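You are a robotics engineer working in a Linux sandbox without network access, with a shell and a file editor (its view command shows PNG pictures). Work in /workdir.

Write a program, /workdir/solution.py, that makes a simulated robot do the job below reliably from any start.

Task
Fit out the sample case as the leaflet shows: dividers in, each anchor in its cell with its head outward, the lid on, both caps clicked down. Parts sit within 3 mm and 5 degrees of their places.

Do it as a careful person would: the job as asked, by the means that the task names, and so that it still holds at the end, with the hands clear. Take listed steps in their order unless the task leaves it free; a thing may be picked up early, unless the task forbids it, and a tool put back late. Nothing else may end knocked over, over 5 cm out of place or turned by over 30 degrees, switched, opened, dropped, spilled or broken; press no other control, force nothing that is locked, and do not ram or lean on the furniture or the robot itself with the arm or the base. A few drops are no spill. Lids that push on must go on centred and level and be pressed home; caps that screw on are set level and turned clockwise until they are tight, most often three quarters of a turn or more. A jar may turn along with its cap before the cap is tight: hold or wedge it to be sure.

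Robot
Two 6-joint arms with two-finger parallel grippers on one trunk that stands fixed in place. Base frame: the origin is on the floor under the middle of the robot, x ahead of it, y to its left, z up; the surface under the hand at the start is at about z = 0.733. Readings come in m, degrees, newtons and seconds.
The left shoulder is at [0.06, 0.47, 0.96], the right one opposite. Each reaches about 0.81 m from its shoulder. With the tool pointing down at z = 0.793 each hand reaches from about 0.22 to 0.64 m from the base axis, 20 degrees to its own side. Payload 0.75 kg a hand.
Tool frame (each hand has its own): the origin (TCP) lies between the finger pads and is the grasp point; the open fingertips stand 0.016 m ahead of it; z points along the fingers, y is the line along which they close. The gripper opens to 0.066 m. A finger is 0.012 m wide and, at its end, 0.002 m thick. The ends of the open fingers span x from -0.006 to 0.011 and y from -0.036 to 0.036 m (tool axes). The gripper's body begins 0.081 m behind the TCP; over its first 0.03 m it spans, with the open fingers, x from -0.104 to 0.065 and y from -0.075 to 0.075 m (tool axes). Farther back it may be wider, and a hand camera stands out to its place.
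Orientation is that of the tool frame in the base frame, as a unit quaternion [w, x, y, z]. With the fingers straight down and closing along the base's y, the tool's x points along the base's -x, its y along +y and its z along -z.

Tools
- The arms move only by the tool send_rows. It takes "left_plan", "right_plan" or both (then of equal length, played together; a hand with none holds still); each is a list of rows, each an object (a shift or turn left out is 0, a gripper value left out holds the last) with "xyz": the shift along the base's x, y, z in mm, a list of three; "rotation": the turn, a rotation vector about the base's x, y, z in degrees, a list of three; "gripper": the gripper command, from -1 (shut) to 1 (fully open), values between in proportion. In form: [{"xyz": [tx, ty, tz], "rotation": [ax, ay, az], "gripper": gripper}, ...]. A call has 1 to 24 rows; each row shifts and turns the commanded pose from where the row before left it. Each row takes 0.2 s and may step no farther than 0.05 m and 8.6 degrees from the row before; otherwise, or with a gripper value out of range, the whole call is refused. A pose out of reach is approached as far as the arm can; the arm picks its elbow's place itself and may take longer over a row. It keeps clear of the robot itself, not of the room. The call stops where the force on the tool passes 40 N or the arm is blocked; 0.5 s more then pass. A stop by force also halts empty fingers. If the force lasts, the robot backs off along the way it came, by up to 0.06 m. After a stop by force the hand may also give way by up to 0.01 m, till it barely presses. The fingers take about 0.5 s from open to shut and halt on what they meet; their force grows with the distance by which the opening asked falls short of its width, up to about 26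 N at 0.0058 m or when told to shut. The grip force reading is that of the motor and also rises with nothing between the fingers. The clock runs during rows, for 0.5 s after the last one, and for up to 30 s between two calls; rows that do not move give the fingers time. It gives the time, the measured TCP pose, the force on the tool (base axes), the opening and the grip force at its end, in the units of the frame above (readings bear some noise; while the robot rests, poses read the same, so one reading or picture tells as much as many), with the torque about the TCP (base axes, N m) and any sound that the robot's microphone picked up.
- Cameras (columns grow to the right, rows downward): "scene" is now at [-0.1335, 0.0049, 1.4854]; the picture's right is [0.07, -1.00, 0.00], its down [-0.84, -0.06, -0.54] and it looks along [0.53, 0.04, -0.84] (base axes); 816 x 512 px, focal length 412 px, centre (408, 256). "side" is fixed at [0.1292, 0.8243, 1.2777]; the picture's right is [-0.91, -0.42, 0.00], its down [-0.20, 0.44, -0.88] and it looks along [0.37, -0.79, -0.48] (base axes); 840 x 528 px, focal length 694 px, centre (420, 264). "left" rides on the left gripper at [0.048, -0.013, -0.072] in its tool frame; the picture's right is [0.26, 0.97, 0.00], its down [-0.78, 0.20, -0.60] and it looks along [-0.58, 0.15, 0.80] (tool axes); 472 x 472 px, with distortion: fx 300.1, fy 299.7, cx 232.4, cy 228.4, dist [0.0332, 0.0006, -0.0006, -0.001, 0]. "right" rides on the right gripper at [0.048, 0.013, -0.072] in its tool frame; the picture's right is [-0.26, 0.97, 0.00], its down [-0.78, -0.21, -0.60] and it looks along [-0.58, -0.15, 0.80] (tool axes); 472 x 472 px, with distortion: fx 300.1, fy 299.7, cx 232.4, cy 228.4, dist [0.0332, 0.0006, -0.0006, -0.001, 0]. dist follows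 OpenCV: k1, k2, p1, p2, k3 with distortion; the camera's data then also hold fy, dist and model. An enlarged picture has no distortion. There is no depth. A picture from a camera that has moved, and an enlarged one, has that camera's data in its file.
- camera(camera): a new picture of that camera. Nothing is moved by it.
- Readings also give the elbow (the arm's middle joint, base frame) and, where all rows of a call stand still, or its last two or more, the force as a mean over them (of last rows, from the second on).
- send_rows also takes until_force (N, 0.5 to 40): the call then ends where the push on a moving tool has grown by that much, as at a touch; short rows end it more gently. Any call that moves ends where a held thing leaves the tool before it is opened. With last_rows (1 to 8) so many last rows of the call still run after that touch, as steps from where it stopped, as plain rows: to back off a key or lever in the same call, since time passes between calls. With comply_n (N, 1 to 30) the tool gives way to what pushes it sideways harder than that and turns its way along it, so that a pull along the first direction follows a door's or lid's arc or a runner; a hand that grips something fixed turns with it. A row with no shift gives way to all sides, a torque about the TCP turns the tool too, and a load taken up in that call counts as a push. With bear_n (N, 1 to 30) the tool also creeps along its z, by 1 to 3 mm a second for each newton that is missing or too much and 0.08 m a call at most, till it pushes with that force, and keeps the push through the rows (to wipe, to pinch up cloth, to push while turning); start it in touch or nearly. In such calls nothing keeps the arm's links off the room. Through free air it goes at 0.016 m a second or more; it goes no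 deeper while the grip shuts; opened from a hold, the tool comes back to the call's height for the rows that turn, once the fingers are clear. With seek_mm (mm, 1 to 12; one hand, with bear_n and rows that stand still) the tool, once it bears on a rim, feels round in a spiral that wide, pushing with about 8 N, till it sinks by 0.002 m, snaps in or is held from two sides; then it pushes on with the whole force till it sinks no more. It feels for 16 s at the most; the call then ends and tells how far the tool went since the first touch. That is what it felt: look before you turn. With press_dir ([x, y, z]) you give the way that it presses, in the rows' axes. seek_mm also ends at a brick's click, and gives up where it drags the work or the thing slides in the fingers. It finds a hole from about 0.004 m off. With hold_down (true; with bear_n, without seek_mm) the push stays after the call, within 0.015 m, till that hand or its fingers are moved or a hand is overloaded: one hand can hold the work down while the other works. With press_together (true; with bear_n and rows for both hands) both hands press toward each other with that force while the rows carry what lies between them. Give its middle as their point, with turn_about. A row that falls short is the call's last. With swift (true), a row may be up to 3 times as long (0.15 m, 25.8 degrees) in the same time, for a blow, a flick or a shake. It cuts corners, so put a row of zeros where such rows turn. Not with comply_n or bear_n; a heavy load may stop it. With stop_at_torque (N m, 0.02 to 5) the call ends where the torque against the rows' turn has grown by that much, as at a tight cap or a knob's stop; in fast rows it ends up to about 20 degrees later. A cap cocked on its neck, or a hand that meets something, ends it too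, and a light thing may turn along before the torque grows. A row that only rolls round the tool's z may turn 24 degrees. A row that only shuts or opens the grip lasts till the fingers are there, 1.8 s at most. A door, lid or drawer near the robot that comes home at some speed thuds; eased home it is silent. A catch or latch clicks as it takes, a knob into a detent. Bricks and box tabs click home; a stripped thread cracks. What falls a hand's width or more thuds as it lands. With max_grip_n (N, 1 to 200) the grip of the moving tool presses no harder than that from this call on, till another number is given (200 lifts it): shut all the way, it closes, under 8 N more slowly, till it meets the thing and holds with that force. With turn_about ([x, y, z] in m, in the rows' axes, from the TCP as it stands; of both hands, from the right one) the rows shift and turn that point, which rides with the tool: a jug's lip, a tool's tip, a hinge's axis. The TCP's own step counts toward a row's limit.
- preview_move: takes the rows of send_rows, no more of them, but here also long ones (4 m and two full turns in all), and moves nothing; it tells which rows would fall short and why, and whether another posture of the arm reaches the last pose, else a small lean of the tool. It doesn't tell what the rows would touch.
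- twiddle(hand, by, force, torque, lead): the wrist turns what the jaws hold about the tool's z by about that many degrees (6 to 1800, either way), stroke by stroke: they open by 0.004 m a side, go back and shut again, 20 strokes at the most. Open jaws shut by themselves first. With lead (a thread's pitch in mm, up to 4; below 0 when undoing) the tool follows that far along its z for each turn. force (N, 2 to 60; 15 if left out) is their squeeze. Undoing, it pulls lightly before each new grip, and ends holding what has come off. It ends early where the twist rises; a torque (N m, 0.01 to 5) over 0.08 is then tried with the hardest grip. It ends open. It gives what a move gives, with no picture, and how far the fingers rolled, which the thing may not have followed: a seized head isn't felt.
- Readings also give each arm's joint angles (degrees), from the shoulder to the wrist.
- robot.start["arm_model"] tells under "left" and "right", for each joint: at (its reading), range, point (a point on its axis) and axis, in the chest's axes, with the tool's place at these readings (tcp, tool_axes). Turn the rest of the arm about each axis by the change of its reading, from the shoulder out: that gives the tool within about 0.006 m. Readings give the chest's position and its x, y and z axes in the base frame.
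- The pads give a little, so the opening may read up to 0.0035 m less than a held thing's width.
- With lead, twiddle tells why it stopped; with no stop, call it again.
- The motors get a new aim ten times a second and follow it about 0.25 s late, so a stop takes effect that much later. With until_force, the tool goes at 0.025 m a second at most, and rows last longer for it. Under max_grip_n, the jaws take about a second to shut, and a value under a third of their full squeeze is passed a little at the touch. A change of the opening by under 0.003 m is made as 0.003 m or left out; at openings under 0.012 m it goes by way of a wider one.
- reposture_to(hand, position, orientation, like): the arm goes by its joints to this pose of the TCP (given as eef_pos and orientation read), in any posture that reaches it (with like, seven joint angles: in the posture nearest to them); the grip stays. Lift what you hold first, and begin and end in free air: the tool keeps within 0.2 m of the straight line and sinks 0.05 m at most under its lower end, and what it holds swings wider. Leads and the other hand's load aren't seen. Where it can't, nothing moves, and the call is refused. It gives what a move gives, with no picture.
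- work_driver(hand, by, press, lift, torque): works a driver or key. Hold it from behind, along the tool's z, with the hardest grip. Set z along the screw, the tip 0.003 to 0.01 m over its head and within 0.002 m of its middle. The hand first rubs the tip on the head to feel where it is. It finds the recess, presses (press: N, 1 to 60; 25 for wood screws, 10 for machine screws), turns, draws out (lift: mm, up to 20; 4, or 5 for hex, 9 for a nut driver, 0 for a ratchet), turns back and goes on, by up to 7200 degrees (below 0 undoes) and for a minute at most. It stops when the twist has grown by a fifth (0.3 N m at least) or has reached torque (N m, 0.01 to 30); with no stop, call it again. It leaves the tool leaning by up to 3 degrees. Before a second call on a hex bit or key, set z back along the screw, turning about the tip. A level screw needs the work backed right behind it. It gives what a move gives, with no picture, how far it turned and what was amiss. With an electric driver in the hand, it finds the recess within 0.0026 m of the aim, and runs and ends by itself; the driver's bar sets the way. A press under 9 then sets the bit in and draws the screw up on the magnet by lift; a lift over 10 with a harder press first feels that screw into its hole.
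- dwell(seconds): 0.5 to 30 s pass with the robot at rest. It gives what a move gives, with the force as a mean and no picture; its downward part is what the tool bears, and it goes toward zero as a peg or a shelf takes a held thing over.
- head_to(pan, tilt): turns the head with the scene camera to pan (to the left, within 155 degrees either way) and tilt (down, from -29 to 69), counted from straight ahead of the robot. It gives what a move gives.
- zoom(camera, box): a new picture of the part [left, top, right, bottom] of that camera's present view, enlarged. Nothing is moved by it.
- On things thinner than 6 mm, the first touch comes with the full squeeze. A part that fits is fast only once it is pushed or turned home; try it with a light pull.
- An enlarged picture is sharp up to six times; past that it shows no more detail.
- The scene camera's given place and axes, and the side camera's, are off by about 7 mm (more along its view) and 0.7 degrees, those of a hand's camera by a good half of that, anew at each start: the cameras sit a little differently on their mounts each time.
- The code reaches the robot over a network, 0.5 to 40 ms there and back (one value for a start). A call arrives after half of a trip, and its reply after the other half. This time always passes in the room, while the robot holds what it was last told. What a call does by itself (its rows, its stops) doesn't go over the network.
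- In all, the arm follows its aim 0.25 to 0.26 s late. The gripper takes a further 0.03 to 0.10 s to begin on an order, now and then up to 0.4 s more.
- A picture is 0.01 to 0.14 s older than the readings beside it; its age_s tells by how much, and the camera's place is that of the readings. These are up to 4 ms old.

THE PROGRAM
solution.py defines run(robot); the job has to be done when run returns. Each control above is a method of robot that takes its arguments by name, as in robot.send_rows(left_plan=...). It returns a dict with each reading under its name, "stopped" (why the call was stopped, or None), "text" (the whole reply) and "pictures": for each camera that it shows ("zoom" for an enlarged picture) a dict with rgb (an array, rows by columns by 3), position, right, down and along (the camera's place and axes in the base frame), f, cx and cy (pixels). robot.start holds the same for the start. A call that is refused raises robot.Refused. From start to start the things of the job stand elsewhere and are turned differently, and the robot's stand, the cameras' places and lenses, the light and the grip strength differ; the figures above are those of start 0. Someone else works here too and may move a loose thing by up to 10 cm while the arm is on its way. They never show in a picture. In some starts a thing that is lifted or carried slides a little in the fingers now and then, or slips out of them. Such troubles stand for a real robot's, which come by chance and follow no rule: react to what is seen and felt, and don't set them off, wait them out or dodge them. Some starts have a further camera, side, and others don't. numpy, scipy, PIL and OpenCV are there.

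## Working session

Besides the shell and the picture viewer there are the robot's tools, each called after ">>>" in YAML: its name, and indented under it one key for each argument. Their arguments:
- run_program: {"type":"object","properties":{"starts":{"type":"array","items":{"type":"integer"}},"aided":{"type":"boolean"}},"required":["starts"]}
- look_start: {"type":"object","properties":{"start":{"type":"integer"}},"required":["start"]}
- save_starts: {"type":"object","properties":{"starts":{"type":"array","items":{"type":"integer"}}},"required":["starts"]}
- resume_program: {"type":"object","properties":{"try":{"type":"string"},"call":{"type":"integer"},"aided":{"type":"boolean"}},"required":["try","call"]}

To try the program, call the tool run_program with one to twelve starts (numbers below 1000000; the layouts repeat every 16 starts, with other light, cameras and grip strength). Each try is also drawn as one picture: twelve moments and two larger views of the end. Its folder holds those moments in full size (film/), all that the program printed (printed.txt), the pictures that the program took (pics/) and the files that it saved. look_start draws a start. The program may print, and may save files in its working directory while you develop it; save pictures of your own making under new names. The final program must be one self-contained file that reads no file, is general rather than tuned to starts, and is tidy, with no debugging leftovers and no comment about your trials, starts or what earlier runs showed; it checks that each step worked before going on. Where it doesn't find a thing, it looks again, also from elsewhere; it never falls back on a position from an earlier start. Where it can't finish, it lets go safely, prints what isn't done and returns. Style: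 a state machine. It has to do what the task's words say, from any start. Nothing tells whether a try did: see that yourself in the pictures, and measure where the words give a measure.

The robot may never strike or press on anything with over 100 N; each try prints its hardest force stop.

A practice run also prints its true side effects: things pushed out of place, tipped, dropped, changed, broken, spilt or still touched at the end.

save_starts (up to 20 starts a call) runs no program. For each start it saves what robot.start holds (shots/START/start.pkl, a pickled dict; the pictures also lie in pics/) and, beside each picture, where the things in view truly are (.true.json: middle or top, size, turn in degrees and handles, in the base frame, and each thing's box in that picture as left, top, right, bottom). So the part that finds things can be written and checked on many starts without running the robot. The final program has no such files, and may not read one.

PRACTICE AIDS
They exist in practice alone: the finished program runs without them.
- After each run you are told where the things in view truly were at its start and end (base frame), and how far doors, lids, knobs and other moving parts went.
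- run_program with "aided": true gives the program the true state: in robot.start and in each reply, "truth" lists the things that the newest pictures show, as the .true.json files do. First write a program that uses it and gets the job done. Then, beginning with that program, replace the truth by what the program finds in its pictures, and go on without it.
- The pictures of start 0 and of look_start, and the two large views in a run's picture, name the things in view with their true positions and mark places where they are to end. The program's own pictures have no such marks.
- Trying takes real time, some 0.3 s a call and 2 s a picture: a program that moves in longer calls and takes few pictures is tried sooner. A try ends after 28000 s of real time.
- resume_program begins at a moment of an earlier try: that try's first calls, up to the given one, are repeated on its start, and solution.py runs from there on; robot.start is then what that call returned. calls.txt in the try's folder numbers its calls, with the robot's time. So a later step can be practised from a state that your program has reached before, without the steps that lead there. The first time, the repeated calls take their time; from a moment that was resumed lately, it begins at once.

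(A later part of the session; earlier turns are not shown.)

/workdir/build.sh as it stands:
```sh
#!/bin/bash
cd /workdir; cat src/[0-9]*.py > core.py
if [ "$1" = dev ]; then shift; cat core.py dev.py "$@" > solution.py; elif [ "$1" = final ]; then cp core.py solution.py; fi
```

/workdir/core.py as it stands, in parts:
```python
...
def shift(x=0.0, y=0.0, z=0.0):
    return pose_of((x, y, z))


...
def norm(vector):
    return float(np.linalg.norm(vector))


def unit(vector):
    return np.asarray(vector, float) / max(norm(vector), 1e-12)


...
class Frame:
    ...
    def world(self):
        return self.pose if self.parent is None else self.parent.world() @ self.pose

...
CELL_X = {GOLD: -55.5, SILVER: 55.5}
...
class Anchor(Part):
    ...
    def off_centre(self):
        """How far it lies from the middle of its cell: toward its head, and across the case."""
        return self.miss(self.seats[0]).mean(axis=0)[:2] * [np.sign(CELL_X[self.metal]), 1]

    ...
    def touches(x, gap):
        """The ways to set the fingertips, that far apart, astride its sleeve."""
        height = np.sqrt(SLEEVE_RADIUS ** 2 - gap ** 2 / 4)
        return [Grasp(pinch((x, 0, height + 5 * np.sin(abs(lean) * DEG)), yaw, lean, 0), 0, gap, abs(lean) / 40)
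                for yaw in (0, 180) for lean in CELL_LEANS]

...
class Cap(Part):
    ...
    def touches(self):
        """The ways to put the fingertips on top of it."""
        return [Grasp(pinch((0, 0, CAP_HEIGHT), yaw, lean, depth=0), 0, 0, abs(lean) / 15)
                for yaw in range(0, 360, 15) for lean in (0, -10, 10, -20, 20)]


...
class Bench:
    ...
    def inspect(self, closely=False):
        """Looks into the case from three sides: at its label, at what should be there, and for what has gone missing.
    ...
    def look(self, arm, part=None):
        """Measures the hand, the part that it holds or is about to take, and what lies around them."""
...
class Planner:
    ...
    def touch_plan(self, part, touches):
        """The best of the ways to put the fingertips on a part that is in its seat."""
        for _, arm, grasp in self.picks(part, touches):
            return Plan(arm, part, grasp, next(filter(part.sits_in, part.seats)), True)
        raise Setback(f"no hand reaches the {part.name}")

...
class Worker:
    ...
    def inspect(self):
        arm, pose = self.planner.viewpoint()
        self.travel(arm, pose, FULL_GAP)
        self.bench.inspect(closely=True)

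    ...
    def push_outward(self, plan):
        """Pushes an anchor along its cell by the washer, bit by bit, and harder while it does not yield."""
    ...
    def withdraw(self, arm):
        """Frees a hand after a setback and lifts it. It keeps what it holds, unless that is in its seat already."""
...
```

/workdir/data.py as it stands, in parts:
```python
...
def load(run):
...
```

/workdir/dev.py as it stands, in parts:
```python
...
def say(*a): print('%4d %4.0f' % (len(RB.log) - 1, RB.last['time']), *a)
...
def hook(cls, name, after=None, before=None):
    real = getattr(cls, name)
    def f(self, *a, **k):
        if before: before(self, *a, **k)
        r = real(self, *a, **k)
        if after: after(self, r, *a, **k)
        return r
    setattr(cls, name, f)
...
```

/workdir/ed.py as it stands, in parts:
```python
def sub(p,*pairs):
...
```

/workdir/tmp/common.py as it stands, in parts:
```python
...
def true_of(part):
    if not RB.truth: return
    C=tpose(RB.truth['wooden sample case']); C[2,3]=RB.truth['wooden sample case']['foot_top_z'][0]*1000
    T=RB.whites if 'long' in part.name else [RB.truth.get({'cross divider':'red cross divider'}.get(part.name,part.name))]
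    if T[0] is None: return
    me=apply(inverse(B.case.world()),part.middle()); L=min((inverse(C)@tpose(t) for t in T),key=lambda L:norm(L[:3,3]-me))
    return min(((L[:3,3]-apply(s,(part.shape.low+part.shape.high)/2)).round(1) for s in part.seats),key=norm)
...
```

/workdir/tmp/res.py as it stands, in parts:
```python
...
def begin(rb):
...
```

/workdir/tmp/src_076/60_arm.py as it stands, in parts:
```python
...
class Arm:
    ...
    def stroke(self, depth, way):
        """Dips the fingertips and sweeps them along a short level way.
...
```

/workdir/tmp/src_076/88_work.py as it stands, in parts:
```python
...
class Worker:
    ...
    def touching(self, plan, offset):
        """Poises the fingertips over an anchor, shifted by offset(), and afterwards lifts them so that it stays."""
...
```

```bash
cd /workdir && cat > tmp/e1.py <<'E'
from ed import sub
sub('20','"eye": 10.4, "hook": 10.4','"eye": 9.9, "hook": 9.9')
sub('20','-49.5 if head in','-50.0 if head in')
sub('20','[(20, 3.5), (25, 3.5)]','[(19.5, 3.5), (24.5, 3.5)]')
sub('20','shift(x=34.7)','shift(x=34.2)')
sub('88','''        outward, length = unit(anchor.world()[:3, 0] * [1, 1, 0]), 3.5
        with self.touching(plan, lambda: -outward * 4):
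            for count in range(9):
                before = anchor.off_centre()[0]
                arm.stroke(1 if count else 8, outward * length)
                self.bench.look(arm, anchor)
                if anchor.off_centre()[0] > -1:
                    break
                if count > 1 and anchor.off_centre()[0] < before + 0.3:
                    length += 0.7
''','''        outward, extra = unit(anchor.world()[:3, 0] * [1, 1, 0]), 0.0
        with self.touching(plan, lambda: -outward * 4):
            for count in range(12):
                before = anchor.off_centre()[0]
                length = extra + np.clip(0.4 - before, 2.0, 3.0) if count else 3.5
                arm.stroke(1 if count else 8, outward * length)
                self.bench.look(arm, anchor)
                if anchor.off_centre()[0] > -1.3:
                    break
                if anchor.off_centre()[0] > before + 0.3:
                    extra = max(0.0, extra - 0.5)
                elif count > 1:
                    extra += 0.5
''')
E
./py tmp/e1.py && grep -n "10\.4\|34\.7\|49\.5" src/*.py; sed -n '/def push_outward/,/def click_down/p' src/88_work.py; cat tmp/res.py; grep -n "ROLLED\|INSPECT\|snap" runs/068_start322/printed.txt | cut -c1-200; ls runs/068_start322 | head -30; sed -n '/def command_for/,/def trim/p' src/60_arm.py
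```

```text
src/20_models.py:189:    sections = [(-margin, 0.5, 10.4, 0.0, 2.0), (52, -18.3, 20.8, 5.2, 24.6), (62, -31, 26, 6.0, 31),
    def push_outward(self, plan):
        """Pushes an anchor along its cell by the washer, bit by bit, and harder while it does not yield."""
        arm, anchor = plan.arm, plan.part
        outward, extra = unit(anchor.world()[:3, 0] * [1, 1, 0]), 0.0
        with self.touching(plan, lambda: -outward * 4):
            for count in range(12):
                before = anchor.off_centre()[0]
                length = extra + np.clip(0.4 - before, 2.0, 3.0) if count else 3.5
                arm.stroke(1 if count else 8, outward * length)
                self.bench.look(arm, anchor)
                if anchor.off_centre()[0] > -1.3:
                    break
                if anchor.off_centre()[0] > before + 0.3:
                    extra = max(0.0, extra - 0.5)
                elif count > 1:
                    extra += 0.5
            arm.stroke(1, -outward * (length - 0.5))

    def click_down(self, plan):

import base64,zlib
_S,_ST=_pk.loads(zlib.decompress(base64.b64decode(b'eJzt2glYzN37P/BKpRWVSLYeeoiUImSbM9YpKaGyLy3TrjJNqy1btoQaCiEVkixRltKciB7J0oJIFNkSTSUqbb+ZzuTZye98v9f1/1+/+3W5HrN8Zs59znnfZ6Y8QdJ704ZKtFnD0wmR9nO25fJCZL19OL7sAN5m4U1Hju0KtjdP9Gxnd7atozubK7zZw8NnhVeA/jJ7Tw5bf4WPO9fFlsOxDeCFKC3jsO09Pby5HB97Li+cFyLTdiUvpLOHA7kknGcmsZk3RdKOt4U3h6djJmkmbSYdzHNWCJFx4AZ4sUUvknI05m3bSp7vFCI5gWdhYTGjVajtP2YSXJ7dtilBm7/EvLt2SoDGdDncMG7WdbxnadGR+9tnMh4ovfpa7LyJqUseR6Hi6zYquSv9OtuU0TzhtL5h0TymJ76Xl/F8Ft91iOkbi4apfLIOVWhs3zu7VFsa0iW+qwrxhGVYbLUQLpi0va03m6fjLO+sJJqcc5c/T62HsNikDYbDnw7di/p3j3qFWgRoreKA4VmVcQyj8KeGdZk+TPfPB0WP45Uuo9quM95q+nqxzWX+1CUO9bKjpjJ1w85JuYVc5sedG8pX+hDLH/lAtBQCdGvr+vNhZ0cwfqJYjq292/eLPe/JCxlvloA4qVkXDD4L0N3P7x9O4Gzjx0cbGCuW+zJ7k8exlDW5zu9EtK5X+G7+p4lFQXFfORkNc6cPGnh3F3/D06Srq/vuYMxoIcXukLzv2EMxn9/xYpXtOZ7e3loOLr4uDmzO96sel574+BpjIapx8jnb1CrArbmJkVXTTZGew3bU9OU+buprOKtZWMWahfExoutsR5Wyg1in+VkfnXKylTGafGDG/eIlkXzXy9IB1cLXhbGmLhdV/dTn1uvW1p7MjlTt3Ket7C7unh5O7VVrGX6/bkW3mS9ahONoXVeZE1NpiRwuoxC57ncZ/a21+66xuYwKjSQ94istcc+E6OlfhNetRtd0lvo5oU2Ndb0V82dk8KajXbu+RvOPtD6fvMzPCe9InsuuE15XnTVDRkJC439f94jv193L/u2QRuE4u8eZjC+KsEWW2/vsuitTyjBOVTlq9+UBMgxV0C6NsMW2QYvulAivWzagc9PlD1zUXG9Qe+iWYca9i3VzA6tzGMEMyXGpH7h4WqB3zCvhdZs6X9Ggqnvk9+t2KTfuvaskHqkyZF+sEKa7rnGCueKsULw6dOnS8jP+zNh3S2Qsvwhwxab64EFP49FGqSFGLmvZ2Lf4wh2ru5yMQx/rtE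cMWYYX6xpNPb81FPl+Ku2jJqz7peSnQM15kztUt8W2v5dt9P2ycyYXCURx7PTB7HiuqgFyH3knb96kWEbxOtWaUZnZ2NTCekKBqgEOWLl5hijm1V311obILkRywWO1rKtMmYfVL01SSNvKL+yRFiF8HB8bcmqh6LrV2kwpCYkBHVtu7bbl7urk6e6gxQ5ga9l62Dt7/qAve9b0vGx+JQJJZOzLP9oswANCVINyZgXiAdmZaUllXGbd+ufNH0oFaFTzbIkehpEo7kT6jgNeKfhI+qNjt6wDmAb+1hu/+Keg91YX1l2YwsHXgs7WKpUJ0PRX/qzbaFDH1tu5s/Bjzd7W3ZYj/IBxVguRsjP840fM6n/4iJkiKckLFl4gmnG3thk7e3q6dWjKaa9KgpVjwpBF1OzXIxsFWN+tRmdv4iFkOfviVCuptUz9xfNP3XkhQBd6ubfqqe5Gsa/fH5odkYLdoxwSwve7Mxl2Huem+6YgvfVLHF8OOIKOvnjRsqhEgOSXROfndnjKDr9X7uC5omObNePgHbXhJ1k4bYGntyhtd4I1F9e8lUMX/Do37/LdwEwPTYueWynATxewRrAusvADXeMv0++dQ/UDZO+XPvJljndQYLKE9+VfTnZauatmYvHelmFWlQJk6Bd9NZij/fOVe3N9HDpUueYFTVev9QLEM7G+eaHxBprxJCHba/1Z/Cn1kHFVoh9zmULo9YnVN/ChKj8jvT0CdLnnwg2M6k1oO/tLy8qRnsxnnjcWKVWdRd05doXpYcP53KaYz4pVwj5yL2ht7f9Tlfdsq9ze08eDy+Z4+3h0LDS9jONi2FWZmPNQ5eSVgwKsbOrHTjgUhHo2xSfmvwlilo/LvXpztwA1mRXmWNZlYteRXhUN5gnYaonf5p2ffJgNrlqV7kcTUJyOIG5QlT7DM3ODVXmtAKWpJSQkaA78mQmoeLu4+wqPpI62+OjU2ndj1M8iWYtJW59UCfDwiixVi0QXXKl6vNA4dg1zKGe8W32BABlcjZE43Pssiqnt/HqdbwpO/SK572iaL/NyrkA9T9jilzK7TVIbshw5rNqg10/Y4mmDbJWzfy7vquLSO9yrxdbLDYb35aLdZ7JuPhB+M1PYnNssCNmNNA0cVl45EMT8LZLnIlcmPLZce8rsb3BHVWpLJm5Zk4K4GhLz1easYK56/1a/VVh7j4Y6ZZn3u7H0BtVTUi8FaNH+0ar3/ne1d7hbPSNUlDyE54JKfVij/JszuFdi7xTPrHOYsfD5W51efsz1zI3PGh6cQUWhCtEq1QK0UNZwx4hxXjh8SKNJtpc30y70rraoW98G3vEdOqkgPfjjGD1Rtx7TiP3Zbm2vvcP9muQ0s9PRxOvYeFFxN8l4AU64raF2NHEDSnLW7LaXtYG5SWXRa+NIAXp+zbu1NuU6HtSvSGps5FmcNKLpFw1HN6ZiXqKaqF/Lt7V+bXiUnd6te0Vbv3Ye3/Kz/dpLXPvPdqzpprqqqq3HsI/PrF/S6gXokWHStH41tog72GB1vU8gc0fXs1+PfxTgrgc8il12H8MyXl8mLT+YgKSkXNwUSwKYU27ZvBR1LGOBus6z0E783vtC2jpWN+2nO7aTu4vD94u1NOpjbbbyBh7Tb8KNJ/uEn0n6xwytJ0XylxmHzAk6vp5p07/tceSnTa4bKRet3LR3L39dBU8TXfbOqFn8W/Fyzz0MzcG9bIY5HORXN5Iv9Rbv9tqr1z7/iR+X5B1dON5cLXtbr+9XHNM3+ZLoG8ovypbcHsPmo+7Dm+57j6ufqKW2Nmvk23VM8eO4/bp78/ynDe7WPDG1yzymR9pqZvahfZL+w+vT05dU3DPr1ZzeXsmZRx+U/c+V/ETFCt6in2odflxyjUumfK2wlI/XF30afsoNP0mYmr/1kQxf8GvZtkWevkzx46j9OrmPSw7NCFVg6EnrxfTMW8fMNbTdth3LMDJrzwUPOKrw7WfS07xamczaaxM7XrKMtz3b4wc/lK5esEEyYIot0lg6aetXj3LMm26XvMatDCnlMCc+37UsQ6r48/PTwp+kjo12a/w6djXel6l1NoTvi4dLBXbZN+EOkmFJ2609sB5VXN04Z6RbGd52D10sFL7PxCu9J2Zc29Kx/Fr8vcJOm9u+ojka/f4VzbnnP/0OQGn5+NT0jLRP6b5veUzRuwknLuflbst19OSs+P7cg2Qbuk2dbIL7z37oLowxlgjSH3j85ntGJ+P4I68/XsV6uzuX20wsx0Fr3HRWlk5GB2YfXvbsVBkeljrzSJ+d25iJj0ZKCu8jieXq20esZmCnZ+8XzBNeb9Qy263b4fAOzd05y0K0VXLubEeus63HDxp4VpGimtGxAjx5q83Kek4lMrH9pcGFHY5aHn+6zOnCYcppRMks51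YirRch8SrHC9Awc8W6AfO1UIt+5ZnG4UHMsjO9D1tZ++EL54aWHVsXhtYfYaVvaRHg1wabhoYVcTq4W6KCFUUFC5eYbfujVZabMCnOe6wAH/9w9Fokuo36V18/fHfnBXTGMvvuw7yVzAuacxdq6t7GvVKqL76dLcDLAw/uH2+/GzW+Dzp4S1jzkrzWJ2u/XkDtVYQraEpIvxUgI12uQeuCdT9Rs4KoZnvbFWyO7fdLNuQxbhsH56K1t2Mejb37Dr9S8LQ5xX2JrUbG6aQFsZjzl86rGP++EjUVb62ujbiN1kw4XzTwSCY63zLSiqeilXEqCrvtPWyJQrpsGZusUYZ3RWzQsjtdjtTd0+YP7Tc7o0PBKP2XrigQZj6oW0R60LuK9KNXIr5lXjQ5J47LD04nT4E854zw1FlwyFzq1NlOOPiC9Mv4rhuwROEv9Zq1XZkWNxqzlKU6oXeyxQ2io710oJRiK2MglhgRd7Rg1CvUxa7l4MmuG1DVSu1takYDUWr/o+6i9zPQTDmRHm/YscyXtm2HbFuEDL5fb/vrvv++v79/+60D+4UCmP+y1B1/v7/V+4Pf5FDWy/wP1ivPcXFy7sChcuBm33VKGwrwvS83Rn0NqMTxDSN2HSoMxK7dAydOseUwh4drzFAIrMR5exaEr9pQgJy7135KOOiO7w/a/ipQLygjTMK1eNw9H/SramxvGyMf1KNIUj9LeJyeuPpu7PXR3v8ypT+XTBpUqa3iDp0qitOUIzeZCbDD8caaltJsrPIwKdQuKgFNrN1zbrwvh3lz5pB38YXZqKZ5QEW+jQBzJ9f34DZsxgPXD1rzanBQRuWeTs7yw059W9fjvolxXOH3rsc+L2JPXfyZU0WxreiOHCuz7ldfe7EsF8+9lqWX/+AdjhmkmdfKeYlLc8osowtNmT0OL+liI6hEh8I4l/fNvo23yhbtZKzJxGMbyi+omxowl6hJc+cXjcVH+1W+/9C9DLNN3owfca4cTVyQFNer39yMjtTs2kNSQuI7J0s0/3B6tF5xusOYPe0nC8nRj4+W9mH+OnBbtPerM/9azvfL/et1BszvXvan6Ym2pTPJ0n/peHFyFPnPHC9/q/m/dMSIa2b+R2v2CZEW9ir51yFp0QH5T7V33dxWuX+1d4qv//Yd+OXUIpbdTBbe7zFrxadkN3wmbuyU2a9PoplbussnogP4Q4Jzkqmwme8rSXp99ruG+MF1GvE7kvCTtwekRic/Ra0qMrkXrnjhEwJmptfmZWi6h+BJdlgg6i31uXgFTzIj9kyX7fuencdT96cI5pQk4bZD8e9VmXVtW9HJcp0lJCQN5bMFvXqg95onQrhuZ/gpdo2Ld+5gM86XSMW4oBT+unMrH1RlnGd4xjx8Wzw5n5E0RuWSBj8WNTWPHl6RvwKbodgRZ/fr4NFBNQrLHA/wl2b5LVrhEcVQ2jfhq1U/deT58GmJa5IGNizDY/qP0sHX4zkTipfUM+KHkvF0q9dohiV9YZxQ9pR/6/mKX5V45PiNnUn83xbm3/nKyOcvyLgvqMy5wn+2L3mwLIOFr7nldbrtPh3vmDqB1SvVGy0YZegYrJTDH1izZgqr4Al/5YFFrvoOKYwPNWNCm8v6Y2VN2+PXtZRRzXROa3ilNL5jRuanJh5Pwtmt27AFtQynU8fjVcxj+EeUUl9Ihn7gv3pfwrNPus6Y98FVtebGcuRZuKGk7x1TnHN0deWM4QvR5u0m2l3nJzD6jBk5d4beb4y+UwKN6gdf5YfpBTZH67NQlfrV3D0LtbGxl1QN+5E2ml5K1rPwFJnfmGNkPBM7J96xWw8Zo5TqD1TGnGEMe7SiWf1FAb/Bo8Xq/eUBaAdXblDPbWNQffgo15mzbfCFEx4nqwZeZxytexrpVHuEL+hhNlRz81FGd6vB+g3GUjh9nXrXPQ96otSuUa+TYksYrslk/+4vJutpp0Dmh7XIeM+ftB550L+OcTz4hN/F1FDGmdyWsMaV07CW1eFYOeYcNKzCeqPSDV9srHjLpflRCJ8f52s7JSyN32vhkDFfmn0Zao9XjPJ7NwU/6K7/6NraTiiycvHAsRbauCGW5GVYOtm/pgqynl7i+d01I+P5zC0MbVz+liHTL1hnUMI4VFpoPX2Ly1zkmHhV5fbHaahpgo+/is41/tBlQ6UmtfAYLboPVhQPyeQvfPJ1kxxHAa+K9R53UmYsRvGRGqebZdARcT5P7yF5cakk+/c8gKxndQmZX2l3Mt7UuHcbx0WNYI6zepmarS6VccIhRONC8gFUF8a411+3P553ZVpB8BTh+9tMbti9Jhb1vT2raR33PNKdnXOkW+/T+KnsEONlcWHocRPph33ifM58TPJS5032b4s1WU/mYzK/c3PJeG4FysEXC6oQu+HN86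P5z3CJY+FK98ljkOvy8BTuisGoy+RuYYvfczG/KWrwGkY6tjQ7M8tf7iyuX935ou/UjUjTjfTfL+J+KDpB8rlnN8nLlQ9k/5TPkvWs7ELmt/IrGU9D/9M2n2fKzKCH5fLbg+bhz0731uxLSWa4WYZMnmfRyM/n+rx1q09FOfEyKnci43B1wcenfuEf0SU/0u+J4v5r3UX64eVxkk+PkSQvD8eT/csPJ+up5ELmZ19IxlvktCYgbF8Oo7ygZIHT2FTG0zXZlo7ahxgRViMX1DHuMoys69+8366K5A8aKZppfmRkYXK+RIv7PWw86T/V16QfPiWSfN71InmJvkj2r3ExWU/93Ltt80t+RMZ7lHJtNfNzISNF4aru/F2RjBi5Mdt0G1TR9LVKlzOWvWCYDJG7OEPtKaNxLznP9I+Q80VyEun3KnXSf8cKddr64aE+yedocV5WiffPvHRH23qmBJH5PZQm40Ue5kwYfUIdWd9WM+l0pIbPN2kwHDpACyUO2vo8NbGOf+EJOT8v15LzbLz4fNlvS/r9bRHpv+IPpB8sr5N8rhDnpZFN9m+XDllPnYbRbfPbnkfGyx9jVxPx5Tpa2mXYxekv5uDEfpyT/fvG4pBX5LxeMJCcn1oa5DyzWkXOl5rPem39rnWM9J/NItIPnjNIPmMuk7yEW5H9G2BA1rOVRebXpzsZb3WyzpdPt/hIJS3a2s8lAJvvJ58PO6zJeX2PQ85PWW9ynj1+R84XiyTS73uUSP8ZrCf9cPoByee0KHFe7pP9KxpL1jNIPD+bS2S81er6MdaMj+ifPyplyQe4gUSQvVfYizAs0S3rQKf5lcK/9y55+v4D5mxsMe3hNwd3T/+c3CXfDsvvXPtq2CZr8i1Z9Juoti823/tq0Ksue+3SQBMsc/7ko4fJJvhWvkHn2DwDtN6mjHNlGgfHmt31nrv9KCpQKpjOiovCx0/8Its8fQDz+SODLcphTTgoVqXrOXWJDIXMRdxhdxTxeIezrF+HzEeLIsdIzVf1R/vMwwtXSUtn7NZ1vxEvexr3SmebyN49+S/z/dNXg7FxKruztHsge6uxc3aoZvH5+zMnJ+k+YYQqqFpOzbvCz6+0G9//9R1+o22f1oWBhYxpmdz82olxqOisqtPEai56tIQpZbSHhVTUUmcfbtnDuJmY835o/UmGqu/BDQ8Lu+M0RlnGznvKKG3I/pfqNX3Q1NAgxeIu2mjjfDJeccHcz6fuNjE+vjtxav/Kz/xjXnvjFktn8VVuRrx4ZnWcwSkKNHfUL+DnlGQrRtazsY5y2LMd82eiYfUfH+sUrkYv993rFzu8lMErtFSdWJvD98o+PrGibw7fcKFqymdhJI08Sz/OmzkUlzlKPFt9YhQefIDML1w8XrmXQ0RvZyk0xXuE5coZyYyAEXHvClZV880bGLeb9MsZY9YtKjkh5YvWHnxqskLeBM8oeffONUMSj11g2fm3DZn8gW+yemi9PsTY6HHmvoFCMSN8o/bnEpV++MOUrnmhS0ahd25+KXINLKQmS9YzWjy/WPF4yUoH83r1fMLY3JInGeiWysB7dwl2hubzFSqyb1l7mqKQS5F2KYzeuPCT06I3X5bjnvynugEBGfwI50LlnIVZ/KXxvZNMKrbwncP5/U5PlMEPbwyKjJRXwhqtVsc4ynKo+QPZv6hLZD21xfNzaiXjyZpq/3pzxieGm7fr4q+mz/j35f2lPDYvwUobZbV25k1HQf1qnSJMuTh2c9GeDSWx/L2HVlxV2sjnx7r1X2YjcYufn390f/JqWZS2ZURSnr02jjpQ1/PiFmOcupzk5dkTsn9jxetZKp5fgHi8QfaXy28fr2CMS75jlY2Xo1vSPZalJs7GU0dvWiO3fznaa78F74+7wmgevWSta7+rjG5Na4pXV+QyMhznX4wI7I4Orcs3jHswDCUe/Ky+aJIRMhfnM/MZyYuKeP8uvyHr+VSRzG9pChmveK30vcYFI5n3T7y4uClXmnmvzoLTEJWC60ym9pdYr4g6pez/tVpyFo6f0+dNQ0sMDtv63DQ8axO+Erw4w2FJDLq5NGg9++51lCvuhx5dSD7nRZG8LE0l+zdUvJ5F4vnxxeNtfC/VI36eAOm3+s+Y5nEV9V88uNPtxElIM3Pq3l8CGZg/5+ylqKQA7NO7aETn02dwtGPIlrKZYbj5rvfKbZlBuMaa9F+UuB8eGZe35fO5OC8a4v3LGEXWM6HnrLb5GTeT8TQfPKop6KPGnHPTfLEq0xldUriife7hCNTzqfW9oTmj0dnQUxcG1sbgX6+ctdS0csMbJuWeOjeyEo2TIv3eO4L035uFpB9mivP5OYjkRWBH9i9YkqwnXkTmN0k8nuFuU+1xLx8y/CP6+0ZWZ/D3HBnx61u7CIbX4q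Tg0MOd0JqE/XL935fxQ8wvrfb5UMB3F58vJ8X9/qCC9F+kuB8qD5N87h5D8tKcTPZvgng9VyuR+TmJx4t+0Y8T8KSQsWnjgtpdReH8+OAHsWNUO6PqAcuGpHpIIo0I/+Lk1lZ+P/F59uIOOV+0PUm/79xI+k9J3A8vv5J8nhTn5bZ4/+Tvk/UcF0bm1zmYjJdd9KXg1Ct19PS8styAYx8YmwKi32Gb7mhnsNGE3mqD0cgp5Pz0W0zOs4pN5HyxjCT9rllI+s/JlfRDn2CST39xXnR2kv1bKV7PJ1vI/ArF482JKfY+ZZGBNuQXmEjuskZXNt8rMa49g33E57WDFzk/a6eS88wpk5wvVVtJv/8m7r8JW0g/LBfns+sFkpeYU2T/JAeS9VRaRebXnEHGm8/SXXH81BWUrLtK3SLBGZ/fST4f5ojPaz/x+ZkvZd12noWKz5fcA6TfL4j7ryyH9EOgOJ8tE0heTkaT/Tu1maxnqnh+ekZkPJmPXx3V7/7wq8H8S3b+mdeQhKVaXolNJpIIul1VMy4Oxx7+VHtd3w8/0Rzu9VV3DtqxIW3pKs9p7V8NfEJkuLZ27mze397ZfIakOVMq+G//p47z8n/4Z6DJQW+kOvb7CwAAAAAAAAAAAAAAAAAAAAAAAAAAAAAAAAAAAAAAAAAAAAAAAAAAAAAAAAAAAAAAAAAAAAAAAAAAAAAAAAAAAAAAAAAAAAAAAAAAAAAAAAAAAAAAAID/syTBj8FOADqQHkAH4gOoQHoAHUgPoALxATQgP4AG5AfQgPwAGpAfQAPyA2hAfgANyA+gAfkBNCA/gAbkB9CA/AAakB9ABfIDaEB+AA3ID6AB+QE0ID+ABuQH0ID8ABqQH0AD8gNoQH4ADcgPoAH5ATQgP4AG5AfQgPwAGpAfQAPyA2hAfgANyA+gAfkBNCA/gAbkB9CA/AAakB9AA/IDaEB+AA3ID6AB+QE0ID+ABuQH0ID8ABqQH0AD8gNoQH4ADcgPoAH5ATQgP4AG5AfQgPwAGpAfQAPyA2hAfgANyA+gAfkBNCA/gAbkB9CA/AAakB9AA/IDaEB+AA3ID6AB+QE0ID+ABuQH0ID8ABqQH0AD8gNoQH4ADcgPoAH5ATQgP4AG5AfQgPwAGpAfQAPyA2hAfgANyA+gAfkBNCA/gAbkB9CA/AAakB9AA/IDaEB+AA3ID6AB+QE0ID+ABuQH0ID8ABqQH0AD8gNoQH4ADcgPoAH5ATQgP4AG5AfQgPwAGpAfQAPyA2hAfgANyA+gAfkBNCA/gAbkB9CA/AAakB9AA/IDaEB+AA3ID6AB+QE0ID+ABuQH0ID8ABqQH0AD8gNoQH4ADcgPoAH5ATQgP4AG5AfQgPwAGpAfQAPyA2hAfgANyA+gAfkBNCA/gAbkB9CA/AAakB9AA/IDaEB+AA3ID6AB+QE0ID+ABuQH0ID8ABqQH0AD8gNoQH4ADcgPoAH5ATQgP4AG5AfQgPwAGpAfQAPyA2hAfgANyA+gAfkBNCA/gAbkB9CA/AAakB9AA/IDaEB+AA3ID6AB+QE0ID+ABuQH0ID8ABqQH0AD8gNoQH4ADcgPoAH5ATQgP4AG5AfQgPwAGpAfQAPyA2hAfgANyA+gAfkBNCA/gAbkB9CA/AAakB9AA/IDaEB+AA3ID6AB+QE0ID+ABuQH0ID8ABqQH0AD8gNoQH4ADcgPoAH5ATQgP4AG5AfQgPwAGpAfQAPyA2hAfgANyA+gAfkBNCA/gAbkB9CA/AAakB9AA/IDaEB+AA3ID6AB+QE0ID+Axn8jPxCg/zsgP4AG5AfQgPwAGpAfQAPyA2hAfgANyA+gAfkBNCA/gAbkB9CA/AAakB9AA/IDaEB+AA3ID6AB+QE0ID+ABuQH0ID8ABqQH0AD8gNoQH4ADcgPoAH5ATQgP4AG5AfQgPwAGpAfQAPyA2hAfgANyA+gAfkBNCA/gAbkB9CA/AAakB9AA/IDaEB+AA3ID6AB+QE0ID+ABuQH0ID8ABqQH0AD8gNoQH4ADcgPoAH5ATQgP4AG5AfQgPwAGpAfQKMjcdi7X5nc4HF5dj5reDoh8racFctWeDqw3Xmiu9LubEdu2y0pWy5vCU+HxTR9EPiCdaY7izl812Kdz9d3sdrfjMWcIxFbqDBxJQsfvjy7YnO/yyzmPFfRtauErzrTXfQydogMx9bDiS16K9G7ZbBLxa8V32C3Pbqw/R1nB/3+6Ldx2m+0Pcr8Nroj8w/v8C/vyxQ/uizoe9cKq/TydPHgtleJzojng553J5PH8eHcq65rv7L/+ek/Vfijp69fcIpukHdnocI+U4YdC/RnoTyvtnUkT+eZzt5wMlyJhW4PCjpkOnuj8JHKnEb1FC55+uEkrUUZmmNYKKPvGmyy7g4L5esn3Rhxe7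746UHl/g+aa4VP25nnV59sYqGsL7zp3usfCycpbevv4t0+x7+tLgtX/bHK8l73Oi/zzGehsifr7C6eWfPnSfz91X+e4/dfjcseOt6fVKMmvK572dWChcEsHJu7elNKcda/vBoxyWzI07u2y0s9l8hnYd7ZWcqbzCVZSNC8vejK54XCOcp6u7s4sNtmuY1gh3Ti2nvxyOp0beCwpo0Vro5owb3iWCjl4MTOt8yWskPkuZ6e7sts/dnfVggLWvVN3p3ox0Iro0p9vjQPYKHQ3nIHpHx+JWVwCr01mixNhKO3LN6TZzGBhcT1kDnufHPgwbAJR749Kny/9ip9hF3h4uTc1miuwcLObQu2hZY4lrrzhLXFFv6h0WZnkEZDJ/eLHGAx5//aT5QyFtO8SdSUi9muW8n7/D/cZa57fi/xW5Pg31sserdeqXJv9j8//ed8/eBpfKlctNMs/OgDTlo0Dwl7KKPi49cpLeTpO+s9JZyfhrDwb+LrkDBcjW/dd4g70LVHv1m+y1n4iqgTFV+wUMFWtnAXu4iftnGv7f+LnvDpB3s1hu43ZKHsthdPFc7wwO8z/HuLoD82GK64Zbbkjn01C5Vk2qoxLY79VIP94NWoRHjCuF0JYaGKk0MNrEfYstCltOEfbB7m/vXV19KPqUSVspC56DDJCSNPb/mi6/r2oRMLhw/qKbxAVRhdEnHhDGPJDNuby/WYOL4ob7rC8ZnDN7Jw6pS2i1koTUrJNHXpKLbrid9X5VtTYa/2Ayp4i67oQjL0SiPp9zNC1H9vqvYayNPBc9InjFYx+qfKfHxCutg7s725Wl6e3i5cF0+Ptp4Pal+/bzdQJQkPO0SBXP/Hpm/fIxYeN/plRZ8pen9Z2PZHv133g137tufsEDkvF3uuD0c4lujzVcbbnu3Bbrsp961gZ3lnJTOJzTznLlt4c3g6ZpJmnYR3emybopE79XFV7Yxr+Ota16vccH/kWxqlciy9Dok+yNtPk39/deRM9ZAZ75PR0+3N7LpXAtxeXturpR08/b43dOv5VTXnLCvwh9mX+22uSMLdUVZxyqZSTIa2dff0cPrOq7vNH5t8y7cULTW71XniwWMo6obWOY5zBXm1pCOPxfTNaKslRMreX3gvIKj9XoDwnhepUziME3uZN4+FYkijCpfP2daLzTOXkDI36GTWaQvPxzVRmLKOLueRuwn3H9rcQTndfku9vPMi7ho1MiZ5TE0Hl/OjMt9g/9BcNMJP75f+tZXiue3FHVrOpBfle88rlSPLnREeqhtv4R3ubxtPVr9EHVvO68En5t0e8RI15lRmZ06+ibsqphwP+K28bWjXWknRecu51vYZIV7PFUp3hO6K19M9RHzPUXSPkzZSRFiyi/c/zVeGDKqzay5XO6I1GtmOsDYYenJK+9+46WR1vrmd5Z/jJEO+TYbIcmwdXGyFN77t3aHzel1spHu51gvLNH8sKfxDNm7TT2wcGrU01VQpH72c3/NSngQf+fGPaA5/Vt3BjVtSPL2Tv2Iubtvt+krU08SyScM7AnVo4ySfS8lv71+O4rPMxmybdAv1zX6N4ko6unGc7aGvavq/RHZHHxkJjG8itZpJ9x0f/v+xcUedOee0bkT9deNCpL2F37U6fIRttRctfzxy8azanG31EXfRO39IcKKjWzeZ8e5J4tf36MnEgPnxo1783BE2efnr3AFPr+EJFnl7Frfk4La1f1vZwSNs3qIk/OFwKZJ+G6LzUfk9Upz+q4/Ugdw/bl1wgqOIeOsCmX86w4L+cobF1t170mOLLlnOblLmJuQA8/EJ5un/D5KlfMc=')))
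def begin(rb):
    rb.start=dict(rb.start,**_ST); rb.start['pictures']={c:dict(p,rgb=np.zeros(p['shape'])) for c,p in _ST['pictures'].items()}; rb.log[0]=('start',{},rb.strip(rb.start))
    Job(rb); F=frames_of(B)
    for n,(pose,par,found,tint) in _S['frames'].items():
        F[n].pose,F[n].parent=pose,F.get(par)
        if found is not None: F[n].found=found
        if tint is not None: F[n].last_tint=F[n].first_tint=tint
    for a in B.arms:
        c=a.calibration; c.errors,c.covariance,a.correction,h=_S['arms'][a.side]; a.calibrated=True; c.chain=c.given.adjusted(c.errors); a.update()
        for p in hand_poses(a,CALIBRATION_VIEWS+SEARCH_VIEWS)+[a.park_pose()]:
            q=c.chain.solve(p); c.sightings.append((q,c.chain.forward(q)[0],np.linalg.inv(np.diag(c.NOISE**2))))
    B.table=_S['table']; B.levelled=B.label_seen=True
353: 553  760 INSPECT x [-0.5] y [-0.6] not seated ['gold hook anchor', 'gold dome anchor', 'gold stud anchor', 'gold countersunk anchor']
637: 957 1322 INSPECT x [-0.7 -1.  -2.4 -0.4 -1.3 -0.2 -0.6 -0.4 -0.1 -0.4] y [-0.7  0.1 -4.3 -2.4  0.6 -1.3 -1.   0.2 -0.5 -3.4] not seated ['lid', 'first cap', 'second cap']
650: 980 1362 ROLLED gold dome anchor left 3.5 [-2.4 -4.3] [ 2.5 -3.5 -0.2] -> [-2.4 -0.1] [ 2.   0.5 -0.2]
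661:1003 1405 ROLLED gold stud anchor right 3.5 [-0.2 -2.7] [ 0.7 -2.  -0.1] -> [-0.8 -0.5] [ 0.5  0.  -0.1]
672:1027 1453 ROLLED silver countersunk anchor left 3.5 [-0.1 -3.4] [-1.  -2.9  0.4] -> [-0.6  0.2] [-0.5  1.2  0.4]
675:1033 1466 INSPECT x [-0.6 -0.9 -2.3 -0.6 -1.2 -0.2 -0.6 -0.4 -0.1 -0.5] y [-0.8 -0.2 -0.2 -0.6  0.5 -1.3 -0.8  0.2 -0.6  0.2] not seated ['lid', 'first cap', 'second cap']
691:1068 1531 ROLLED gold dome anchor right 8 [-2.3 -0.2] [2.  0.5 0.8] -> [1.5 0.1] [-1.9  0.  -0.2]
695:1076 1551 INSPECT x [-0.6 -0.9  1.5 -0.5 -1.2 -0.1 -0.6 -0.4 -0.3 -0.6] y [-0.8 -0.2  0.1 -0.6  0.5 -1.5 -0.9  0.1 -0.7  0.1] not seated ['lid', 'first cap', 'second cap']
729:1121 1631 INSPECT x [-0.7 -1.1  1.4 -0.8 -1.4 -0.1 -0.6 -0.5 -0.2 -0.6] y [-0.8 -0.3 -0.  -0.6  0.6 -1.5 -0.9  0.1 -0.7  0.1] not seated ['first cap', 'second cap'] [-0.7 -0.2  0.  -0.7 -0.1  0. ]
737:1138 1663 INSPECT x [-0.8 -1.1  1.3 -0.9 -1.7 -0.1 -0.4 -0.1 -0.2 -0.4] y [-0.8 -0.3 -0.  -0.6  0.6 -1.3 -1.   0.1 -0.7  0.1] not seated ['first cap', 'second cap'] [-0.8 -0.2  0.  -0.8 -0.1 -0. ]
768:1180 1738    SOUND heard: snap
810:1241 1826    SOUND heard: snap
818:1253 1848 INSPECT x [-0.8 -1.2  1.4 -0.7 -1.  -0.1 -0.7 -0.6 -0.4 -0.6] y [-0.8 -0.3  0.  -0.6  0.6 -1.5 -1.   0.1 -0.7  0.1] not seated [] [-1.  -0.2 -0.  -1.  -0.1  0. ] [ 0.1 -0.4  0.   0.1 -0.
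calls.txt
film
film.png
log.pkl
o0044.jpg
o0048.jpg
o0052.jpg
o0068.jpg
o0072.jpg
o0076.jpg
o0092.jpg
o0096.jpg
o0102.jpg
o0105.jpg
o0127.jpg
o0133.jpg
o0139.jpg
o0142.jpg
o0147.jpg
o0152.jpg
o0156.jpg
o0162.jpg
o0168.jpg
o0171.jpg
o0176.jpg
o0181.jpg
o0185.jpg
o0191.jpg
o0197.jpg
o0200.jpg
    def command_for(self, joints, heading=0.0):
        """The pose to ask for so that the joints, coming along with the given signs, stop at these angles."""
        pose, rates = self.chain.forward(joints)
        hand = WRIST_BEHIND * np.cross(rates[3:].T, pose[:3, 2])[:, 2] / 300
        wrist = rates[2] / 300 - hand
        sag = [0, 0.833 * wrist[1] - 0.342 * wrist[2] + 0.103 * hand[1] - 0.175,
               0.601 * wrist[2] + 0.442 * hand[2] + 0.06, 0.74 * hand[3], 0, 0]
        return self.chain.forward(joints + np.array(sag) * DEG + heading * self.FRICTION)[0]

    def rows_to(self, command):
        step, self.command = difference(command, self.command), command
        count = int(max(norm(step[:3]) / 48, norm(step[3:]) / (8.4 * DEG))) + 1
        return [{"xyz": (step[:3] / count).tolist(), "rotation": (step[3:] / count / DEG).tolist()}
                for _ in range(count)]

    def rows_along(self, path):
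        reached, heading, rows = self.joints(), np.zeros(6), []
        for joints in path:
            moving = np.abs(joints - reached) > 0.03 * DEG
            heading, reached = np.where(moving, np.sign(joints - reached), heading), np.where(moving, joints, reached)
            rows += self.rows_to(self.command_for(joints, heading))
        return rows

    def send(self, rows, **options):
        """Plays the rows. Where they end early, the commanded pose is known only roughly afterwards."""
        for first in range(0, len(rows), 24):
            reply = self.link.act("send_rows", **{f"{self.side}_plan": rows[first:first + 24]}, **options)
            reason = reply["stopped"] or ("out of reach" if "out of reach" in reply["text"] else None)
            if reason:
                self.command, self.gain = self.pose(), FIRST_GAIN
                raise Setback(f"the {self.side} arm stopped: {reason}")

    def trim(self, wanted):
```

```bash
cd /workdir && cat dev.py | cut -c1-260
```

```text
# ------------------------------------------------------------------------------- development only
import pickle as _pk, time as _time, traceback as _tb, sys as _sys
np.set_printoptions(precision=2, suppress=True, linewidth=220)
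U = spread(1, 1, 1, 1, 1, 1)
class Log:
    def __init__(s, robot):
        s.r = robot; s.log = [('start', {}, s.strip(robot.start))]; s.start = robot.start; s.Refused = robot.Refused; s.last = robot.start; s.tag = ''; s.truth = {}; s.note(robot.start)
    def note(s, r):
        T = r.get('truth') or []
        for t in T:
            if 'white' not in t['name']: s.truth[t['name']] = t
        s.whites = [t for t in T if 'white' in t['name']] or getattr(s, 'whites', [])
    def strip(s, r):
        o = {k: v for k, v in r.items() if k != 'pictures'}
        o['pictures'] = {c: {**{k: v for k, v in p.items() if k != 'rgb'}, 'shape': p['rgb'].shape} for c, p in r.get('pictures', {}).items()}
        return o
    def __getattr__(s, n):
        def f(**k):
            t = _time.time()
            r = getattr(s.r, n)(**k)
            o = s.strip(r); o['wall'] = _time.time() - t; o['tag'] = s.tag
            s.log.append((n, k, o))
            if 'left_eef_pos' in r: s.last = r
            if r.get('pictures'): s.note(r)
            for l in r['text'].split('\n'):
                if 'sound' in l.lower() or 'heard' in l.lower(): say('   SOUND', l)
            if r.get('stopped'): say('   STOPPED', r['stopped'])
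            return r
        return f
    def save(s): _pk.dump(s.log, open('log.pkl', 'wb'))
def say(*a): print('%4d %4.0f' % (len(RB.log) - 1, RB.last['time']), *a)
def overlay(fit, name):
    ims = []
    for view in dict.fromkeys(o.view for o in fit.outlines):
        im = np.uint8(np.clip(view.rgb[..., ::-1] * 1.25, 0, 255)).copy()
        for o in fit.outlines:
            if o.view is view:
                for p, m in zip(view.project(apply(o.body.world(), o.points)), o.misfit):
                    cv2.circle(im, (int(p[0] * 8), int(p[1] * 8)), 6, (0, 255, 0) if abs(m) < 1.5 else (255, 0, 255), -1, cv2.LINE_AA, 3)
        ims.append(cv2.copyMakeBorder(im, 0, 512 - len(im), 0, 0, cv2.BORDER_CONSTANT))
    if ims: cv2.imwrite('o%04d%s.jpg' % (len(RB.log) - 1, name), np.hstack(ims), [cv2.IMWRITE_JPEG_QUALITY, 80])
def tpose(t): return shift(*np.array(t['centre']) * 1000) @ turn(z=t['yaw'] * DEG)
def hook(cls, name, after=None, before=None):
    real = getattr(cls, name)
    def f(self, *a, **k):
        if before: before(self, *a, **k)
        r = real(self, *a, **k)
        if after: after(self, r, *a, **k)
        return r
    setattr(cls, name, f)
def compare(bench):
    if not RB.truth: return
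    P = [(a, RB.truth[a.name]) for a in bench.anchors if a.found and a.name in RB.truth]
    A = np.array([a.world()[:2, 3] for a, t in P]) @ [1, 1j]; B = np.array([t['centre'][:2] for a, t in P]) @ [1000, 1000j]
    r = np.sum((A - A.mean()) * np.conj(B - B.mean())); r /= abs(r)
    say('vs truth: mm', np.abs(A - A.mean() - (B - B.mean()) * r).round(1), 'deg', np.array([wrap(yaw_of(a.world()) - np.angle(r) - t['yaw'] * DEG) / DEG for a, t in P]).round(0))
_real_run = globals().get('run')
def run(robot):
    global RB
    RB = Log(robot); t = _time.time(); c = _time.process_time()
    try: (globals().get('main') or _real_run)(RB)
    except Exception: print('CRASH'); _tb.print_exc(file=_sys.stdout)
    say('END wall %.0f cpu %.0f' % (_time.time() - t, _time.process_time() - c))
    RB.save(); print('\n' * 3 + ' ' * 2500)
def frames_of(b):
    F = {p.name: p for p in b.parts}; F['scene'] = b.camera; F['platform'] = b.platform
    for a in b.arms: F.update({a.side + k: getattr(a, k) for k in ('hand', 'forearm', 'camera', 'grip')}); F.update({a.side + 'f%d' % i: f for i, f in enumerate(a.fingers)})
    return F
def snap(b, *what):
    F = frames_of(b); N = {id(f): n for n, f in F.items()}
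    RB.log[-1][2].setdefault('snap', []).append(dict(what=what, frames={n: (f.pose, N.get(id(f.parent)), getattr(f, 'found', None), getattr(f, "last_tint", None)) for n, f in F.items()},
        arms={a.side: (a.calibration.errors, a.calibration.covariance, a.correction, N.get(id(a.held))) for a in b.arms}, table=b.table))
hook(Bench, 'look', before=lambda s, arm, part=None, *a, **k: snap(s, 'look', arm.side, part and part.name, a, k))
```

```bash
cd /workdir && ls *.py | tr '\n' ' '; grep -l "res.py" *.py *.sh; for f in $(grep -l "res.py" *.py); do head -8 $f | cut -c1-220; done; grep -l "begin(" tmp/*.py | xargs ls -lt | head -4
```

```text
core.py data.py dev.py ed.py explib.py fin.py kin.py looks.py mkres.py mock.py mont.py moves.py off.py pics.py plot.py replay.py seated.py solution.py stack.py stills.py stress.py upics.py viz.py mkres.py
"""mkres.py RUN_startN call -> tmp/res.py with begin(rb), which restores the job as it was at that call (needs a snap there)"""
import pickle,sys,base64,zlib
log=pickle.load(open(f'runs/{sys.argv[1]}/log.pkl','rb')); i=int(sys.argv[2])
S=log[i][2]['snap'][-1]; st={k:log[0][2][k] for k in ('arm_model','chest position','chest axes','pictures')}
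open('tmp/res.py','w').write('''
import base64,zlib
_S,_ST=_pk.loads(zlib.decompress(base64.b64decode(%r)))
def begin(rb):
-rw-r--r-- 1 agent agent 13609 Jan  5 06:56 tmp/res.py
-rw-r--r-- 1 agent agent   117 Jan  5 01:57 tmp/x1.py
-rw-r--r-- 1 agent agent  1224 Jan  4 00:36 tmp/m2.py
```

```bash
cd /workdir && cat tmp/x1.py; ./py mkres.py 068_start322 1033 && cat > tmp/xp.py <<'E'
QUIET=1
def main(rb):
    begin(rb)
    hook(Arm,'stroke',after=lambda s,r,d,w:say('    STROKE',d,'%.1f'%norm(w)))
    hook(Bench,'look',after=lambda s,r,arm,part=None:part and isinstance(part,Anchor) and say('    OFF',part.off_centre().round(1),true_of(part)))
    W.inspect()
    for i,bias in ((2,0),(4,1.5),(1,2.0),(8,2.0),(6,1.5),(5,2.0),(3,1.5)):
        a=B.anchors[i]
        a.seats=[shift(x=bias*np.sign(CELL_X[a.metal]))@a.seats[0]]
        J.part=a
        try: W.push_outward(P.touch_plan(a,a.touches(a.washer-6,8)))
        except Setback as e:
            say('SETBACK',e)
            for arm in J.arms: W.withdraw(arm)
    W.inspect()
E
./build.sh dev tmp/quiet.py tmp/common.py tmp/res.py tmp/xp.py && ./py -c "import solution" && echo ok
```

```text
def main(rb):
    begin(rb)
    J.checked={a:a.off_centre() for a in B.anchors}
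    J.get_ready=J.survey
    J.run()Traceback (most recent call last):
  File "/workdir/mkres.py", line 4, in <module>
    S=log[i][2]['snap'][-1]; st={k:log[0][2][k] for k in ('arm_model','chest position','chest axes','pictures')}
      ~~~~~~~~~^^^^^^^^
KeyError: 'snap'
cat: tmp/xp.py: No such file or directory
```

```bash
cd /workdir && ./py -c "
import pickle
log=pickle.load(open('runs/068_start322/log.pkl','rb'))
print([(i,log[i][0],log[i][2]['snap'][-1]['what'][:3]) for i in range(1020,1040) if 'snap' in log[i][2]])"
```

```text
[(1024, 'send_rows', ('look', 'left', 'silver countersunk anchor')), (1030, 'send_rows', ('inspect',)), (1038, 'send_rows', ('look', 'right', 'gold dome anchor'))]
```

```bash
cd /workdir && ./py mkres.py 068_start322 1030 && cat > tmp/xp.py <<'E'
def main(rb):
    begin(rb)
    hook(Arm,'stroke',after=lambda s,r,d,w:say('    STROKE',d,'%.1f'%norm(w)))
    hook(Bench,'look',after=lambda s,r,arm,part=None:part and isinstance(part,Anchor) and say('    OFF',part.off_centre().round(1),true_of(part)))
    W.inspect()
    for i,bias in ((2,0),(4,1.5),(1,2.0),(8,2.0),(6,1.5),(5,2.0),(3,1.5)):
        a=B.anchors[i]
        a.seats=[shift(x=bias*np.sign(CELL_X[a.metal]))@a.seats[0]]
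        J.part=a
        try: W.push_outward(P.touch_plan(a,a.touches(a.washer-6,8)))
        except Setback as e:
            say('SETBACK',e)
            for arm in J.arms: W.withdraw(arm)
    W.inspect()
E
./build.sh dev tmp/quiet.py tmp/common.py tmp/res.py tmp/xp.py && ./py -c "import solution" && echo ok; diff -r src tmp/src_076 | head -60
```

```text
ok
diff -r src/20_models.py tmp/src_076/20_models.py
22c22
< WASHER_AT = {"eye": 9.9, "hook": 9.9, "dome": 27.0, "stud": 31.0, "countersunk": 47.0}
---
> WASHER_AT = {"eye": 10.4, "hook": 10.4, "dome": 27.0, "stud": 31.0, "countersunk": 47.0}
154c154
<     at, tail = WASHER_AT[head], -50.0 if head in ("eye", "hook") else -49.0
---
>     at, tail = WASHER_AT[head], -49.5 if head in ("eye", "hook") else -49.0
167c167
<         solids.append(lathe([(19.5, 3.5), (24.5, 3.5)], 0, 8))
---
>         solids.append(lathe([(20, 3.5), (25, 3.5)], 0, 8))
170c170
<         rings = [apply(shift(x=34.2) @ turn(z=(a + 90) * DEG), section) for a in angles]
---
>         rings = [apply(shift(x=34.7) @ turn(z=(a + 90) * DEG), section) for a in angles]
diff -r src/88_work.py tmp/src_076/88_work.py
201c201
<         outward, extra = unit(anchor.world()[:3, 0] * [1, 1, 0]), 0.0
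---
>         outward, length = unit(anchor.world()[:3, 0] * [1, 1, 0]), 3.5
203c203
<             for count in range(12):
---
>             for count in range(9):
205d204
<                 length = extra + np.clip(0.4 - before, 2.0, 3.0) if count else 3.5
208c207
<                 if anchor.off_centre()[0] > -1.3:
---
>                 if anchor.off_centre()[0] > -1:
210,213c209,210
<                 if anchor.off_centre()[0] > before + 0.3:
<                     extra = max(0.0, extra - 0.5)
<                 elif count > 1:
<                     extra += 0.5
---
>                 if count > 1 and anchor.off_centre()[0] < before + 0.3:
>                     length += 0.7
```

>>> resume_program:
  try: "068_start322"
  call: 1030
  aided: true

```text
start 322: the program ran to its end; ended at 1919 s after 296 calls; force stops 0; side effects: none; picture: runs/077_start322/film.png
truly, at the start (base frame, m): wooden sample case middle [0.572, -0.122, 0.755], turned 11.0 degrees; red cross divider middle [0.324, -0.388, 0.753], turned -104.0 degrees; white long divider middle [0.349, -0.394, 0.753], turned -104.0 degrees; white long divider middle [0.374, -0.4, 0.753], turned -104.0 degrees; white long divider middle [0.4, -0.407, 0.753], turned -104.0 degrees; white long divider middle [0.425, -0.413, 0.753], turned -104.0 degrees; gold countersunk anchor middle [0.71, 0.149, 0.74], turned 82.0 degrees; gold stud anchor middle [0.467, 0.099, 0.74], turned 77.0 degrees; gold dome anchor middle [0.622, 0.296, 0.74], turned -80.0 degrees; gold hook anchor middle [0.537, 0.13, 0.741], turned 73.0 degrees; gold eye anchor middle [0.38, 0.29, 0.741], turned 79.0 degrees; silver countersunk anchor middle [0.476, 0.295, 0.74], turned -95.0 degrees; silver stud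 anchor middle [0.651, 0.12, 0.74], turned 91.0 degrees; silver dome anchor middle [0.394, 0.144, 0.74], turned -107.0 degrees; silver hook anchor middle [0.602, 0.132, 0.741], turned -97.0 degrees; silver eye anchor middle [0.53, 0.279, 0.741], turned 68.0 degrees
truly, at the end (base frame, m): wooden sample case middle [0.365, 0.047, 0.755], turned 83.0 degrees; red cross divider middle [0.365, 0.047, 0.75], turned -7.0 degrees; white long divider middle [0.311, 0.053, 0.75], turned -97.0 degrees; white long divider middle [0.347, 0.049, 0.75], turned -97.0 degrees; white long divider middle [0.383, 0.045, 0.75], turned -97.0 degrees; white long divider middle [0.419, 0.041, 0.75], turned -97.0 degrees; gold countersunk anchor middle [0.429, -0.017, 0.746], turned -9.0 degrees; gold stud anchor middle [0.393, -0.013, 0.746], turned -96.0 degrees; gold dome anchor middle [0.357, -0.007, 0.747], turned -99.0 degrees; gold hook anchor middle [0.323, -0.005, 0.747], turned 172.0 degrees; gold eye anchor middle [0.287, 0.001, 0.748], turned -96.0 degrees; silver countersunk anchor middle [0.442, 0.093, 0.746], turned 83.0 degrees; silver stud anchor middle [0.407, 0.098, 0.746], turned 167.0 degrees; silver dome anchor middle [0.37, 0.101, 0.747], turned 73.0 degrees; silver hook anchor middle [0.336, 0.106, 0.747], turned -7.0 degrees; silver eye anchor middle [0.3, 0.112, 0.747], turned 83.0 degrees
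```

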